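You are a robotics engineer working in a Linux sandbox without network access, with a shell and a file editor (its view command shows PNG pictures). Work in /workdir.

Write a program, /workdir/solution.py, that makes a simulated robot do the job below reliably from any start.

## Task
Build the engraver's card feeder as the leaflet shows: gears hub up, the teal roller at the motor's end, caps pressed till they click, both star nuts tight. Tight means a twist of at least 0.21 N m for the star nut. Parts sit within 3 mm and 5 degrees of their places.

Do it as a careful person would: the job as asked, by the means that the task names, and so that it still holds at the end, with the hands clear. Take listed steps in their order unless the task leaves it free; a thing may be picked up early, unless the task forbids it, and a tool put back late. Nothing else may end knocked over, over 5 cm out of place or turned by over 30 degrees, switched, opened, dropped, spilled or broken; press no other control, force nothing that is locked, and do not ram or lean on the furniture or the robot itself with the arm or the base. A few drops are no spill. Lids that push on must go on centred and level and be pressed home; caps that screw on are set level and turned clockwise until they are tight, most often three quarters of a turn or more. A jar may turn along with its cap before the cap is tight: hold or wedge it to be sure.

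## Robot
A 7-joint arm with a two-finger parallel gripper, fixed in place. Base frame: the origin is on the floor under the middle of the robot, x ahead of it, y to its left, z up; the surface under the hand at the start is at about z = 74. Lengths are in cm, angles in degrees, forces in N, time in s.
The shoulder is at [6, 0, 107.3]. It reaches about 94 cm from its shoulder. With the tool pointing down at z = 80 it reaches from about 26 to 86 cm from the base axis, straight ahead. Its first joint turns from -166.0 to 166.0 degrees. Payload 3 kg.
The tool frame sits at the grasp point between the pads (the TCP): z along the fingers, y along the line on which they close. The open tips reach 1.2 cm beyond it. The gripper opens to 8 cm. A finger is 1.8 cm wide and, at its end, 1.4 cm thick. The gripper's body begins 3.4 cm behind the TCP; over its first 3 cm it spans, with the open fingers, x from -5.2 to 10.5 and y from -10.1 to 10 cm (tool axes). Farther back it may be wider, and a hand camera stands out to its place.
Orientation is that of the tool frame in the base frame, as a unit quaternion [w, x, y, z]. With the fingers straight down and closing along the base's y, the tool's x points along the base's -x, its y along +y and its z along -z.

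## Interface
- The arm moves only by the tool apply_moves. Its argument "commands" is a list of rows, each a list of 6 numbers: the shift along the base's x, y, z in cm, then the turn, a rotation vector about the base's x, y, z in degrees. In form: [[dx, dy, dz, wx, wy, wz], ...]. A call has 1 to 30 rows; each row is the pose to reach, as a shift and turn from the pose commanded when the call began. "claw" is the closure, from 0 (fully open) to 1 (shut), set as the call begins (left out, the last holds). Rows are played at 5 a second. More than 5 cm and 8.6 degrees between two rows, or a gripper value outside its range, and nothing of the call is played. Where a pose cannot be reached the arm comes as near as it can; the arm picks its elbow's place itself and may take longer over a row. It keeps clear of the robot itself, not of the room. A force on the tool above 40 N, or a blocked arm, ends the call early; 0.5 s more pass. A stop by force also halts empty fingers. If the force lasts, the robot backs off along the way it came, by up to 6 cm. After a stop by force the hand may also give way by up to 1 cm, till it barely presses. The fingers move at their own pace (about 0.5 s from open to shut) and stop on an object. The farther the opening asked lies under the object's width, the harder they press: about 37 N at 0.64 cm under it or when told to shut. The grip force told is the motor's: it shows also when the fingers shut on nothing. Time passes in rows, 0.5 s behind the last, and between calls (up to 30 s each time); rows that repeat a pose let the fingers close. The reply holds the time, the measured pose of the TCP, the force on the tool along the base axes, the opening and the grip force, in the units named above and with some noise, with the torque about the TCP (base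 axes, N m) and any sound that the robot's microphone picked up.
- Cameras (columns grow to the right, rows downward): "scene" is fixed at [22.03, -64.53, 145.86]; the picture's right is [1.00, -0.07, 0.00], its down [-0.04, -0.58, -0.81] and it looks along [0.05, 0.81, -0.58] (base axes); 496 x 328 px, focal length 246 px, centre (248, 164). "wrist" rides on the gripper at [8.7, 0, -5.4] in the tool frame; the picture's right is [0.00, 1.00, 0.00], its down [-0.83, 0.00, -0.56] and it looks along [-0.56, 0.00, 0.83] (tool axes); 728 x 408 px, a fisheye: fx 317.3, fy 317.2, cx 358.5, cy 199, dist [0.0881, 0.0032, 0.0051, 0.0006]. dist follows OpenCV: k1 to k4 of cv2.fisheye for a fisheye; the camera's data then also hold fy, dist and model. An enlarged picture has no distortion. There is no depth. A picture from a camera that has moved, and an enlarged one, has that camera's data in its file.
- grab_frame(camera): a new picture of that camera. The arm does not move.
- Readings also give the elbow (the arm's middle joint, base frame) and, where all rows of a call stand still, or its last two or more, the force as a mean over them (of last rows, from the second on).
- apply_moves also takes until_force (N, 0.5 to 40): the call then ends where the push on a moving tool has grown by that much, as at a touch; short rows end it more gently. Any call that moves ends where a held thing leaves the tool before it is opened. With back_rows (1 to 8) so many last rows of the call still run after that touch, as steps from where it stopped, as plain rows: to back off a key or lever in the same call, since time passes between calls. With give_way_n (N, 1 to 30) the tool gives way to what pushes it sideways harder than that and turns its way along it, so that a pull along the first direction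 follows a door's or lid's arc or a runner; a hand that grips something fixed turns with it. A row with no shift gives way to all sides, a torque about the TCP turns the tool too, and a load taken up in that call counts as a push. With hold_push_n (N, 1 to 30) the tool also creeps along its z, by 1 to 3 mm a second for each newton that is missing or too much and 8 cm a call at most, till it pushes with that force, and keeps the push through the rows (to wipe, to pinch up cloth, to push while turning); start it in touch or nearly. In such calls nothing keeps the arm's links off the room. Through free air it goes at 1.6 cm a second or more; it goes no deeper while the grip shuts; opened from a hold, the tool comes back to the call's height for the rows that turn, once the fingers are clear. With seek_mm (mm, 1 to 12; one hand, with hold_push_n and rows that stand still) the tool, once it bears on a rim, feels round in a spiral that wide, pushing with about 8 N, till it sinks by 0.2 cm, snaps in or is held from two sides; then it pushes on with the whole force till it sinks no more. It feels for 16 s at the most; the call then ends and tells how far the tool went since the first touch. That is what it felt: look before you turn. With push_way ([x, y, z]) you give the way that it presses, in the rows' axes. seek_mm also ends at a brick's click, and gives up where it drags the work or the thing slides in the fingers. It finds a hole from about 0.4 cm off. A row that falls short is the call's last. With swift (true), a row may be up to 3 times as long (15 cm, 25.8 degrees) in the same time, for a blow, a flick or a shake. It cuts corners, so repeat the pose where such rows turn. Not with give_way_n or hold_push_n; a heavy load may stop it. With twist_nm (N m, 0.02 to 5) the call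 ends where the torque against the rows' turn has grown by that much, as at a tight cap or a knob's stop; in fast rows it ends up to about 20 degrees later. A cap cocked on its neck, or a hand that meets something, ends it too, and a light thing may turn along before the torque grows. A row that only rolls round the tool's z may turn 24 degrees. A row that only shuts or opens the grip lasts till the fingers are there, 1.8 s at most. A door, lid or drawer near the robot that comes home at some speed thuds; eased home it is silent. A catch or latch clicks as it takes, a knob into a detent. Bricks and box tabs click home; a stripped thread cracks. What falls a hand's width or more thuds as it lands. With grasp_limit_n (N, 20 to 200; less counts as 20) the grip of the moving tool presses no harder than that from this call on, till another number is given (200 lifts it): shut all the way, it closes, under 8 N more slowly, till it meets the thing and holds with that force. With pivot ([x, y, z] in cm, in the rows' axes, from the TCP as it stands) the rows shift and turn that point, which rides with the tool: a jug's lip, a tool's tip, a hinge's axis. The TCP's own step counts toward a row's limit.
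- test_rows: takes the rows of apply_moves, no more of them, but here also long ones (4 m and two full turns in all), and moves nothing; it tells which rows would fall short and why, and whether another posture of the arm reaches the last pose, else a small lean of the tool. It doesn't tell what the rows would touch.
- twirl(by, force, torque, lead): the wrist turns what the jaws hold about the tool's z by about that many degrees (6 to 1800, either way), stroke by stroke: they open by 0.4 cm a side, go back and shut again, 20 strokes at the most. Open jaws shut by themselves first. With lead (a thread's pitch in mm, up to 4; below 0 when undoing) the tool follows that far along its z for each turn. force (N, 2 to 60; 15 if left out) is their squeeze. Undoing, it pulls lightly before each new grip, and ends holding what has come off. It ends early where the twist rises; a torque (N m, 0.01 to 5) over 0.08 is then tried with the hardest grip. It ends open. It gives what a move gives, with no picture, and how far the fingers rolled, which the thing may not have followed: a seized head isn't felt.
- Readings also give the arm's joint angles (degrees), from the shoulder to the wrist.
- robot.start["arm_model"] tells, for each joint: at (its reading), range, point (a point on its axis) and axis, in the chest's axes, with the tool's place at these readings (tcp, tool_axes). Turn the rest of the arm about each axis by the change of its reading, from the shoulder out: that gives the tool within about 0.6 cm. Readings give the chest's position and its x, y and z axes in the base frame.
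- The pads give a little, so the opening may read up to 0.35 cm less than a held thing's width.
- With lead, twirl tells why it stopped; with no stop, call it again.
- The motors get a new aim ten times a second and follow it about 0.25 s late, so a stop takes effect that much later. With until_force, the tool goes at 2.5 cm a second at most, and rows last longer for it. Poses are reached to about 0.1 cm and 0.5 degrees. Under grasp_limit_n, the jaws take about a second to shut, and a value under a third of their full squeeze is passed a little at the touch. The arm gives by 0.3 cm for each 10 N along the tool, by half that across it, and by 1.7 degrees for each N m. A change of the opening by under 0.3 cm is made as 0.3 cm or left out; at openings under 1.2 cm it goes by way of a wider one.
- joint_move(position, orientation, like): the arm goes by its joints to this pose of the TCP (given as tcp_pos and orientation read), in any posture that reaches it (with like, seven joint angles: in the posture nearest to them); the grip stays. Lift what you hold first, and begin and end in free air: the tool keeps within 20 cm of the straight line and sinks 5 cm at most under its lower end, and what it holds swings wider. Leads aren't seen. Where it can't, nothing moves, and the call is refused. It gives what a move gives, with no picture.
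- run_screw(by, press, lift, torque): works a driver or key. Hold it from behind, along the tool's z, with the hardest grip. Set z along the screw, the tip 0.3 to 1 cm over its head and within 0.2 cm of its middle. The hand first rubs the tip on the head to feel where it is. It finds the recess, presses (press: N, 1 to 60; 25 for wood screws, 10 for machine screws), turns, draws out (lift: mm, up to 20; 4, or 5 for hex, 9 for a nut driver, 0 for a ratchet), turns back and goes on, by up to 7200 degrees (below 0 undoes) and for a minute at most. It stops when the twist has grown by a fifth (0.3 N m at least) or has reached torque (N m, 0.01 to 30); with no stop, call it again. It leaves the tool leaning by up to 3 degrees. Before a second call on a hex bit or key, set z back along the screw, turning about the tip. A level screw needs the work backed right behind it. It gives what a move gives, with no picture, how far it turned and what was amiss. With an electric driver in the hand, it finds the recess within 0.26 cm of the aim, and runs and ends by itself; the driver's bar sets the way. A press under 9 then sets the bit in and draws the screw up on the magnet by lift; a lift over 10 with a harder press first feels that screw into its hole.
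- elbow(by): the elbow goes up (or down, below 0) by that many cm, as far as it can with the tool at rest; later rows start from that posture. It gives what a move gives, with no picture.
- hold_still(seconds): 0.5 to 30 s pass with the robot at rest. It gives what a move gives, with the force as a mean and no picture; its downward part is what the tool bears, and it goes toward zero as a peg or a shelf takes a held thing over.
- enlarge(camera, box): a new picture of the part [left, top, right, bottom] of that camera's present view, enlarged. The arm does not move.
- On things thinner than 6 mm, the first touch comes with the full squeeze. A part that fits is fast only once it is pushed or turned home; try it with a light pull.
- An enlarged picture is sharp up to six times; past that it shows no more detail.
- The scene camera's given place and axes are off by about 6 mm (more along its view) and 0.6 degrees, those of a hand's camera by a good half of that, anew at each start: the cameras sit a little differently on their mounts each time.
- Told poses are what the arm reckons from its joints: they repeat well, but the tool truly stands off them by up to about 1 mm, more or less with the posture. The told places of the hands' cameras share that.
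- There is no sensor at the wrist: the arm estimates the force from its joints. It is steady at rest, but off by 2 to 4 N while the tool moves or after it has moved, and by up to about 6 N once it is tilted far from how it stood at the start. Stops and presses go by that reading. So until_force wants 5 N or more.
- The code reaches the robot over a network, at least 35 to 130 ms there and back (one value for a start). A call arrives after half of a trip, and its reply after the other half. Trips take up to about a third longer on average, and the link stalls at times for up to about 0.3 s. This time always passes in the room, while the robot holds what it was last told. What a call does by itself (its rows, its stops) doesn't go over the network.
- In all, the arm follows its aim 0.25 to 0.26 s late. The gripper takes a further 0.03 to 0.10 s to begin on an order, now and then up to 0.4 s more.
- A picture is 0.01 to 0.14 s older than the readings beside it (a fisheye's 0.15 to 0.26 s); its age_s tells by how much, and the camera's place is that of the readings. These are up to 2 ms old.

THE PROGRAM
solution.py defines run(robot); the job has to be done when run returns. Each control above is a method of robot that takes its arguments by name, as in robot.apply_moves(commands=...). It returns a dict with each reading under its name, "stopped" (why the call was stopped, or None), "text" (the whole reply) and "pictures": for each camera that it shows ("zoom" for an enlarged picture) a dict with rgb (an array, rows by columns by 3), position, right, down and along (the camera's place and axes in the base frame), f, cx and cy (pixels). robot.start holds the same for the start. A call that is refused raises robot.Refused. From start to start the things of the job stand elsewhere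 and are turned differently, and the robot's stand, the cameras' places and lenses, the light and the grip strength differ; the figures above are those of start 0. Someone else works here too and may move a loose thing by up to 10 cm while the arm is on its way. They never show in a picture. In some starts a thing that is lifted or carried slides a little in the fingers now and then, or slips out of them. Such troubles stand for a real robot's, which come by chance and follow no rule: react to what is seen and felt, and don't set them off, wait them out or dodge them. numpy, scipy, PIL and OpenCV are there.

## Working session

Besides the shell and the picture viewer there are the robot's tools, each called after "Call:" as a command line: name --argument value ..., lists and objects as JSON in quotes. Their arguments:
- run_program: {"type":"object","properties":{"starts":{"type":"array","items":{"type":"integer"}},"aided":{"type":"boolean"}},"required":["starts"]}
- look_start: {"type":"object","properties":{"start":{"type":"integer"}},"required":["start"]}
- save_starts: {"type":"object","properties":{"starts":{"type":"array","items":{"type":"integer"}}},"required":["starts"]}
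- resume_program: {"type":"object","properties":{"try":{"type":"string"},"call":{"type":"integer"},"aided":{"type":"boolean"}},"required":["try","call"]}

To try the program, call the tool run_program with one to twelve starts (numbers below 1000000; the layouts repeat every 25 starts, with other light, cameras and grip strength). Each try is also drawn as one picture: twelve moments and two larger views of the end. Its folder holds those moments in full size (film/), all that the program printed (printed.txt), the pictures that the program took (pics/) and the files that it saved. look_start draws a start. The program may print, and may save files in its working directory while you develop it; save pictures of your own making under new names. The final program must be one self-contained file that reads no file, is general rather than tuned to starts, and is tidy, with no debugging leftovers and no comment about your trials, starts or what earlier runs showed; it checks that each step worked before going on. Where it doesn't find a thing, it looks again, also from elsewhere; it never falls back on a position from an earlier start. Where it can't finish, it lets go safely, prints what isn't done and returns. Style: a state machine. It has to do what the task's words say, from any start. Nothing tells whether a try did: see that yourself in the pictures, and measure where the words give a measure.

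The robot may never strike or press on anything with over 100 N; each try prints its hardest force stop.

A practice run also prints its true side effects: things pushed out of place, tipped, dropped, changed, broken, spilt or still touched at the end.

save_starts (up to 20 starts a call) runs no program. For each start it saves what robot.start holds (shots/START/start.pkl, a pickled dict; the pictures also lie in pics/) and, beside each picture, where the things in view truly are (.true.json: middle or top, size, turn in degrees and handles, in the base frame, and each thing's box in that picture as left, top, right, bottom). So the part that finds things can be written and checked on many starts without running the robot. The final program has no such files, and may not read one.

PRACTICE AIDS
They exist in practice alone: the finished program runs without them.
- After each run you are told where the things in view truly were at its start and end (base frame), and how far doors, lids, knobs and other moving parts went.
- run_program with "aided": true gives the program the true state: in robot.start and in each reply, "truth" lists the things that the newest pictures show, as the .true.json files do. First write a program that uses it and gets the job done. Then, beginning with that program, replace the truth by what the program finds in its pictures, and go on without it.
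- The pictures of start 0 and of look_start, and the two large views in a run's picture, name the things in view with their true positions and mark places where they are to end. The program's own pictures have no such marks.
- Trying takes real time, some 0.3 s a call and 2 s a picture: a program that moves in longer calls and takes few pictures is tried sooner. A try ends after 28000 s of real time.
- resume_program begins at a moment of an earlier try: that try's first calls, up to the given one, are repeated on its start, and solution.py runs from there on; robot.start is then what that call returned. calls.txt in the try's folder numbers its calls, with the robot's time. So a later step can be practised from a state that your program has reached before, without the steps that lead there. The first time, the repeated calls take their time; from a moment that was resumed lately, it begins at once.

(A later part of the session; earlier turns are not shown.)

```bash
cd /workdir && wc -l src/*.py && for s in 1 16 20; do echo == $s; grep -A22 "## CRASH" runs/032_start$s/log.txt | tail -16; done
```

```text
  315 src/a_geom.py
  471 src/b_vision.py
  458 src/c_arm.py
  456 src/d_main.py
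 1700 total
== 1
## CRASH CHO SEARCH@214
== 16
## CRASH CHO LOC GRA CAR SEARCH@128
== 20
## CRASH CHO LOC GRA CAR SEARCH@73
```

```bash
cd /workdir && for s in 1 16 20; do echo == $s; grep -B22 "## CRASH" runs/032_start$s/log.txt | cut -c1-200 | tail -20; done
```

```text
== 1
    fallen += find_on_top(best_view(views, base), bench.table, middle, half, sought, base)
              ~~~~~~~~~~~^^^^^^^^^^^^^^^^^^^^^^^^^^^^^^^^^^^^^^^^^^^^^^^^^^^^^^^^^^^^^^^^^
  File "solution.py", line 735, in find_on_top
    fits = [fit_standing(view, shape, spot), fit_tipped(view, shape, spot)]
                                             ~~~~~~~~~~^^^^^^^^^^^^^^^^^^^
  File "solution.py", line 685, in fit_tipped
    fits = [view.search(model, lying, LEVEL, 0.75, 0.15, (0.1, 0.3, 1, 8, 2, 10 if shape.period else 0.01), tries=12)]
            ~~~~~~~~~~~^^^^^^^^^^^^^^^^^^^^^^^^^^^^^^^^^^^^^^^^^^^^^^^^^^^^^^^^^^^^^^^^^^^^^^^^^^^^^^^^^^^^^^^^^^^^^^
  File "solution.py", line 428, in search
    best = max(best, self.fit(shape, at, spread, 0.6 * step), key=lambda thing: thing.score)
                     ~~~~~~~~^^^^^^^^^^^^^^^^^^^^^^^^^^^^^^^
  File "solution.py", line 1735, in w
    if (not isinstance(a[0],list) or len(a[0])==1) and (ts or name!='plate'): _overlay(view,ts,name)
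                                                                              ~~~~~~~~^^^^^^^^^^^^^^
  File "solution.py", line 1724, in _overlay
    cv2.putText(im,f"{view.n} {name} "+" ".join(f"{t.score:.2f}" for t in things),(5,22),0,.7,(0,255,255),2)
                      ^^^^^^
AttributeError: 'View' object has no attribute 'n'

## CRASH CHO SEARCH@214
== 16
    fallen += find_on_top(best_view(views, base), bench.table, middle, half, sought, base)
              ~~~~~~~~~~~^^^^^^^^^^^^^^^^^^^^^^^^^^^^^^^^^^^^^^^^^^^^^^^^^^^^^^^^^^^^^^^^^
  File "solution.py", line 735, in find_on_top
    fits = [fit_standing(view, shape, spot), fit_tipped(view, shape, spot)]
                                             ~~~~~~~~~~^^^^^^^^^^^^^^^^^^^
  File "solution.py", line 685, in fit_tipped
    fits = [view.search(model, lying, LEVEL, 0.75, 0.15, (0.1, 0.3, 1, 8, 2, 10 if shape.period else 0.01), tries=12)]
            ~~~~~~~~~~~^^^^^^^^^^^^^^^^^^^^^^^^^^^^^^^^^^^^^^^^^^^^^^^^^^^^^^^^^^^^^^^^^^^^^^^^^^^^^^^^^^^^^^^^^^^^^^
  File "solution.py", line 428, in search
    best = max(best, self.fit(shape, at, spread, 0.6 * step), key=lambda thing: thing.score)
                     ~~~~~~~~^^^^^^^^^^^^^^^^^^^^^^^^^^^^^^^
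  File "solution.py", line 1735, in w
    if (not isinstance(a[0],list) or len(a[0])==1) and (ts or name!='plate'): _overlay(view,ts,name)
                                                                              ~~~~~~~~^^^^^^^^^^^^^^
  File "solution.py", line 1724, in _overlay
    cv2.putText(im,f"{view.n} {name} "+" ".join(f"{t.score:.2f}" for t in things),(5,22),0,.7,(0,255,255),2)
                      ^^^^^^
AttributeError: 'View' object has no attribute 'n'

## CRASH CHO LOC GRA CAR SEARCH@128
== 20
    fallen += find_on_top(best_view(views, base), bench.table, middle, half, sought, base)
              ~~~~~~~~~~~^^^^^^^^^^^^^^^^^^^^^^^^^^^^^^^^^^^^^^^^^^^^^^^^^^^^^^^^^^^^^^^^^
  File "solution.py", line 735, in find_on_top
    fits = [fit_standing(view, shape, spot), fit_tipped(view, shape, spot)]
                                             ~~~~~~~~~~^^^^^^^^^^^^^^^^^^^
  File "solution.py", line 685, in fit_tipped
    fits = [view.search(model, lying, LEVEL, 0.75, 0.15, (0.1, 0.3, 1, 8, 2, 10 if shape.period else 0.01), tries=12)]
            ~~~~~~~~~~~^^^^^^^^^^^^^^^^^^^^^^^^^^^^^^^^^^^^^^^^^^^^^^^^^^^^^^^^^^^^^^^^^^^^^^^^^^^^^^^^^^^^^^^^^^^^^^
  File "solution.py", line 428, in search
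    best = max(best, self.fit(shape, at, spread, 0.6 * step), key=lambda thing: thing.score)
                     ~~~~~~~~^^^^^^^^^^^^^^^^^^^^^^^^^^^^^^^
  File "solution.py", line 1735, in w
    if (not isinstance(a[0],list) or len(a[0])==1) and (ts or name!='plate'): _overlay(view,ts,name)
                                                                              ~~~~~~~~^^^^^^^^^^^^^^
  File "solution.py", line 1724, in _overlay
    cv2.putText(im,f"{view.n} {name} "+" ".join(f"{t.score:.2f}" for t in things),(5,22),0,.7,(0,255,255),2)
                      ^^^^^^
AttributeError: 'View' object has no attribute 'n'

## CRASH CHO LOC GRA CAR SEARCH@73
```

```bash
cd /workdir && cat src/a_geom.py
```

```text
"""Builds the engraver's card feeder in the order of its leaflet.

All seeing is done with the wrist camera: colours tell roughly where things are, and models of the
parts fitted to the edges of enlarged pictures tell exactly. Lengths are in cm, angles in degrees.
"""
from collections import Counter
from dataclasses import dataclass, field, replace
from enum import Enum, auto
from functools import cached_property, lru_cache
from itertools import product

import cv2
import numpy as np
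from scipy.optimize import least_squares
from scipy.spatial.transform import Rotation

TABLE_Z = 74.0
WORK_AREA = np.array([40.0, 20.0]), 75.0     # middle and half width


# ---------------------------------------------------------------- poses (4 x 4 matrices)

def pose(place=(0, 0, 0), turn=(0, 0, 0)):
    matrix = np.eye(4)
    matrix[:3, :3] = Rotation.from_rotvec(np.array(turn, float), degrees=True).as_matrix()
    matrix[:3, 3] = place
    return matrix


def upright(place, yaw=0.0):
    return pose(place, (0, 0, yaw))


def shifted(matrix, shift):
    return pose(shift) @ matrix


def raised(matrix, height):
    return shifted(matrix, (0, 0, height))


def inverse(matrix):
    return np.linalg.inv(matrix)


def mapped(matrix, points):
    return np.asarray(points, float) @ matrix[:3, :3].T + matrix[:3, 3]


def place_of(matrix):
    return matrix[:3, 3].copy()


def turn_of(matrix):
    return Rotation.from_matrix(matrix[:3, :3]).as_rotvec(degrees=True)


def yaw_of(matrix):
    return np.degrees(np.arctan2(matrix[1, 0], matrix[0, 0]))


def lean_of(matrix):
    return np.degrees(np.arccos(np.clip(matrix[2, 2], -1, 1)))


def apart(first, second):
    """Distance between the origins of two poses, seen from above."""
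    return np.linalg.norm(first[:2, 3] - second[:2, 3])


def wrapped(angle, period=360.0):
    return (angle + period / 2) % period - period / 2


def unit(vectors):
    return vectors / (np.linalg.norm(vectors, axis=-1, keepdims=True) + 1e-12)


# ---------------------------------------------------------------- solids and their edges

def slab_span(origin, rays, low, high):
    rays = np.where(np.abs(rays) < 1e-9, 1e-9, rays)
    first, second = (low - origin) / rays, (high - origin) / rays
    return np.minimum(first, second), np.maximum(first, second)


@dataclass(frozen=True)
class Box:
    low: tuple
    high: tuple

    def span(self, origin, rays):
        """Where rays enter and leave the solid, in multiples of their length."""
        enter, leave = slab_span(origin, rays, np.array(self.low), np.array(self.high))
        return enter.max(1), leave.min(1)

    def skin(self):
        ticks = [np.linspace(a, b, int(np.ceil((b - a) / 0.6)) + 1) for a, b in zip(self.low, self.high)]
        points = np.stack(np.meshgrid(*ticks), -1).reshape(-1, 3)
        return points[((points == self.low) | (points == self.high)).any(1)]


@dataclass(frozen=True)
class Cylinder:
    radius: float
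    bottom: float
    top: float
    x: float = 0.0
    y: float = 0.0

    def span(self, origin, rays):
        offset = origin[:2] - (self.x, self.y)
        square = (rays[:, :2] ** 2).sum(1) + 1e-12
        middle = -(rays[:, :2] @ offset) / square
        half = np.sqrt(np.maximum(middle ** 2 - (offset @ offset - self.radius ** 2) / square, 0))
        enter, leave = slab_span(origin[2], rays[:, 2], self.bottom, self.top)
        return np.maximum(enter, middle - half), np.minimum(leave, middle + half)

    def skin(self):
        heights = np.linspace(self.bottom, self.top, int(np.ceil((self.top - self.bottom) / 0.6)) + 1)
        count = int(6 + 10 * self.radius)
        return np.concatenate([ring(self.radius, z, self.x, self.y, count)[0] for z in heights])

    def sides(self, eye, spacing):
        """The two straight edges of the outline as it is seen from the eye."""
        away = eye[:2] - (self.x, self.y)
        spread = np.arccos(min(1.0, self.radius / (np.linalg.norm(away) + 1e-9)))
        edges = []
        for angle in np.arctan2(away[1], away[0]) + np.array([-spread, spread]):
            x, y = self.x + self.radius * np.cos(angle), self.y + self.radius * np.sin(angle)
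            edges.append(line((x, y, self.bottom), (x, y, self.top), spacing))
        return edges


def ring(radius, z, x=0.0, y=0.0, count=36):
    """Points on a level circle and the tangents there."""
    angle = np.arange(count) * 2 * np.pi / count
    return (np.c_[x + radius * np.cos(angle), y + radius * np.sin(angle), np.full(count, z)],
            np.c_[-np.sin(angle), np.cos(angle), np.zeros(count)])


def line(start, end, spacing=0.4):
    start, way = np.array(start, float), np.subtract(end, start)
    count = max(2, int(np.linalg.norm(way) / spacing))
    return start + np.outer((np.arange(count) + 0.5) / count, way), np.tile(unit(way), (count, 1))


def outline(corners, z, spacing=0.4):
    return [line((*a, z), (*b, z), spacing) for a, b in zip(corners, np.roll(corners, -1, 0))]


def rectangle(half_x, half_y, z):
    return outline([(-half_x, -half_y), (half_x, -half_y), (half_x, half_y), (-half_x, half_y)], z)


def hidden(eye, points, solids):
    """Which of the points lie behind one of the solids."""
    rays = points - eye
    length = np.linalg.norm(rays, axis=1)
    behind = np.zeros(len(points), bool)
    for solid in solids:
        enter, leave = solid.span(eye, rays)
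        behind |= (np.minimum(leave, 1) - np.maximum(enter, 0)) * length > 0.05
    return behind


@dataclass(eq=False)
class Shape:
    """A kind of thing. Its origin is the middle of its underside; a loose part's bore runs along z."""
    name: str
    colour: str
    height: float
    width: float                 # between the jaws
    solids: list
    creases: list                # edges that are the same from wherever they are seen
    rounds: list = field(default_factory=list)
    grip_z: float = 0.0          # height of the finger tips over the underside when it is gripped
    period: float = 0.0          # turn about z after which it looks the same; 0 if it is round
    reversible: bool = True      # either end may be up
    teeth: list = field(default_factory=list)    # edges that are smooth only in a coarse picture
    faint: float = 0.0           # share of its edges that the light may wash out when it stands upright
    even: bool = False           # its edge points are to be spread evenly over the picture

    def edges(self, eye):
        spacing = 0.08 if self.even else 0.25
        pieces = self.creases + [side for cylinder in self.rounds for side in cylinder.sides(eye, spacing)]
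        return np.concatenate([p[0] for p in pieces]), np.concatenate([p[1] for p in pieces])

    @cached_property
    def skin(self):
        return np.concatenate([solid.skin() for solid in self.solids])


@dataclass(eq=False)
class Thing:
    shape: Shape
    pose: np.ndarray
    score: float = 1.0

    def skin(self):
        return mapped(self.pose, self.shape.skin)

    def middle(self):
        return mapped(self.pose, (0, 0, self.shape.height / 2))

    def tipped(self):
        return lean_of(self.pose) > 45

    def pierced_by(self, other):
        """Whether the other thing reaches well into this round one."""
        body, (x, y, z) = self.shape.solids[0], mapped(inverse(self.pose), other.skin()).T
        return np.any((np.hypot(x, y) < body.radius - 0.25) & (z > body.bottom + 0.25) & (z < body.top - 0.25))


# ---------------------------------------------------------------- the kit

def gear(name, colour, radius):
    solids = [Cylinder(radius, 0, 0.9), Cylinder(0.7, 0.9, 1.3)]
    creases = [ring(0.343, 1.3), ring(0.7, 1.3, count=48), ring(0.7, 0.9, count=24), ring(0.343, 0)]
    teeth = [ring(radius + 0.03, z, count=48) for z in (0, 0.9)]
    return Shape(name, colour, 1.3, 2 * radius, solids, creases, grip_z=0.25, reversible=False, teeth=teeth, faint=0.12)


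def roller(name, colour, radius, core):
    tyre = Cylinder(radius, 0.1, 2.1)
    creases = [ring(r, z) for r, z in ((0.343, 0), (core, 0), (radius, 0.1), (radius, 2.1), (core, 2.2), (0.343, 2.2))]
    return Shape(name, colour, 2.2, 2 * radius, [tyre, Cylinder(core, 0, 2.2)], creases, [tyre], 0.8)


def star_nut():
    profile = ((-22, 1.32), (-8, 1.59), (0, 1.604), (8, 1.59), (22, 1.32), (30, 1.305))
    corners = [(r * np.cos(np.radians(lobe + a)), r * np.sin(np.radians(lobe + a)))
               for lobe in range(0, 360, 60) for a, r in profile]
    creases = outline(corners, 1.5) + [ring(0.433, 1.5), ring(0.433, 0), ring(0.8, 0)]
    solids = [Cylinder(1.61, 0.5, 1.5), Cylinder(0.8, 0, 0.5)]
    return Shape("star nut", "dark", 1.5, 3.0, solids, creases, grip_z=0.55, period=60, reversible=False,
                 teeth=outline(corners, 0.5))


def plate(name, colour, half_width, height, holes, period):
    creases = rectangle(10.195, half_width, height) + [ring(r, height, x, y, 20) for x, y, r in holes]
    solid = Box((-10.2, -half_width, 0), (10.2, half_width, height))
    return Shape(name, colour, height, 2 * half_width, [solid], creases, grip_z=-0.25, period=period)


BACK_ROW, FRONT_ROW = -0.68, -3.28
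SHAFTS, IDLER_PINS, POSTS = (-5.6, 0.0, 5.6), (-2.8, 2.8), (-9.0, 9.0)    # the motor's end comes first
BACK_TOP, FRONT_TOP, IDLER_TOP, POST_TOP = 6.95, 6.57, 2.7, 8.05
MOTOR = Box((-7.6, 2.7, 1.2), (-4.1, 6.2, 4.55))


def chassis_shape():
    pins = [Cylinder(0.3, 1.2, top, x, y) for xs, y, top in
            ((SHAFTS, BACK_ROW, BACK_TOP), (SHAFTS, FRONT_ROW, FRONT_TOP), (IDLER_PINS, BACK_ROW, IDLER_TOP)) for x in xs]
    pins += [Cylinder(0.397, 2.8, POST_TOP, x, BACK_ROW) for x in POSTS]
    collars = [Cylinder(0.945, 1.2, 2.8, x, BACK_ROW) for x in POSTS]
    solids = [Box((-10.9, -6.16, 0), (10.9, 6.16, 1.2)), MOTOR, Box((-6.6, 1.3, 1.2), (-5.2, 2.7, 2.3))]
    creases = rectangle(10.93, 6.19, 1.23) + [ring(p.radius - 0.105, p.top, p.x, p.y, 10) for p in pins]
    rounds = [Cylinder(p.radius, p.bottom + 0.3, p.top - 0.2, p.x, p.y) for p in pins]
    return Shape("chassis", "pale", POST_TOP, 12.5, solids + pins + collars, creases, rounds, period=360)


CHASSIS = chassis_shape()
DRIVE_GEAR = gear("drive gear", "pale", 1.55)
IDLER_GEAR = gear("idler gear", "green", 1.15)
DRIVE_ROLLER = roller("drive roller", "dark", 1.45, 1.07)
RED_ROLLER = roller("red roller", "red", 1.0, 0.62)
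TEAL_ROLLER = roller("teal roller", "teal", 1.0, 0.62)
SLEEVE = Shape("spacer sleeve", "metal", 2.4, 1.6, [Cylinder(0.8, 0, 2.4)],
               [ring(r, z) for r in (0.453, 0.8) for z in (0, 2.4)], [Cylinder(0.8, 0, 2.4)], 1.0)
CAP = Shape("cap", "yellow", 1.4, 1.4, [Cylinder(0.7, 0, 1.2)],
            [ring(0.7, 0, count=48), ring(0.7, 1.2, count=48), ring(0.33, 0)], [Cylinder(0.7, 0, 1.2)], 0.35, reversible=False)
STAR_NUT = star_nut()
DECK = plate("deck", "navy", 2.74, 0.6, [(x, y, 0.385) for x in SHAFTS for y in (1.3, -1.3)]
             + [(x, 1.3, 0.48) for x in POSTS], 360)
BAR = plate("bearing bar", "orange", 1.1, 0.8, [(x, 0, 0.365) for x in SHAFTS] + [(x, 0, 0.46) for x in POSTS], 180)
SMALL_PARTS = (DRIVE_GEAR, IDLER_GEAR, DRIVE_ROLLER, RED_ROLLER, TEAL_ROLLER, SLEEVE, CAP, STAR_NUT)
PLATES = (DECK, BAR)
REST = Shape("rest", "pale", 1.4, 12.6, [Box((x - 0.6, -4.7, 0), (x + 0.6, 10.7, 1.4)) for x in (-5.7, 5.7)], [])
LEAFLET = Shape("leaflet", "pale", 0.1, 42.0, [Box((0, -21, -0.1), (30, 21, 0))],
                outline([(0, -21), (30, -21), (30, 21), (0, 21)], 0, 0.6)
                + [line((2, y, 0), (25, y, 0), 1.2) for y in (-20, 20)], period=360)
LEAFLET_STANCE = pose((0.3, 0, 0.48), (0, -60, 0))    # against a level frame on the table under its lower edge


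@dataclass(eq=False)
class Job:
    """One part and its seat, in the frame of the chassis."""
    shape: Shape
    x: float
    y: float
    z: float
    pin_top: float

    def __str__(self):
        where = "at the motor's end" if self.x < 0 else "at the far end" if self.x > 0 else "in the middle"
        return self.shape.name if self.shape in PLATES else f"{self.shape.name} {where}"


def leaflet_jobs():
    def row(shape, xs, y, z, pin_top):
        return [Job(shape, x, y, z, pin_top) for x in xs]

    return (row(DRIVE_GEAR, SHAFTS, BACK_ROW, 1.3, BACK_TOP)
            + row(IDLER_GEAR, IDLER_PINS, BACK_ROW, 1.3, IDLER_TOP)
            + row(DECK, [0], (BACK_ROW + FRONT_ROW) / 2, 2.86, POST_TOP)
            + row(DRIVE_ROLLER, SHAFTS, BACK_ROW, 3.46, BACK_TOP)
            + row(SLEEVE, POSTS, BACK_ROW, 3.46, POST_TOP)
            + row(TEAL_ROLLER, SHAFTS[:1], FRONT_ROW, 3.46, FRONT_TOP)
            + row(RED_ROLLER, SHAFTS[1:], FRONT_ROW, 3.46, FRONT_TOP)
            + row(CAP, SHAFTS, FRONT_ROW, 5.76, FRONT_TOP)
            + row(BAR, [0], BACK_ROW, 5.87, POST_TOP)
            + row(STAR_NUT, POSTS, BACK_ROW, 6.69, POST_TOP))
```

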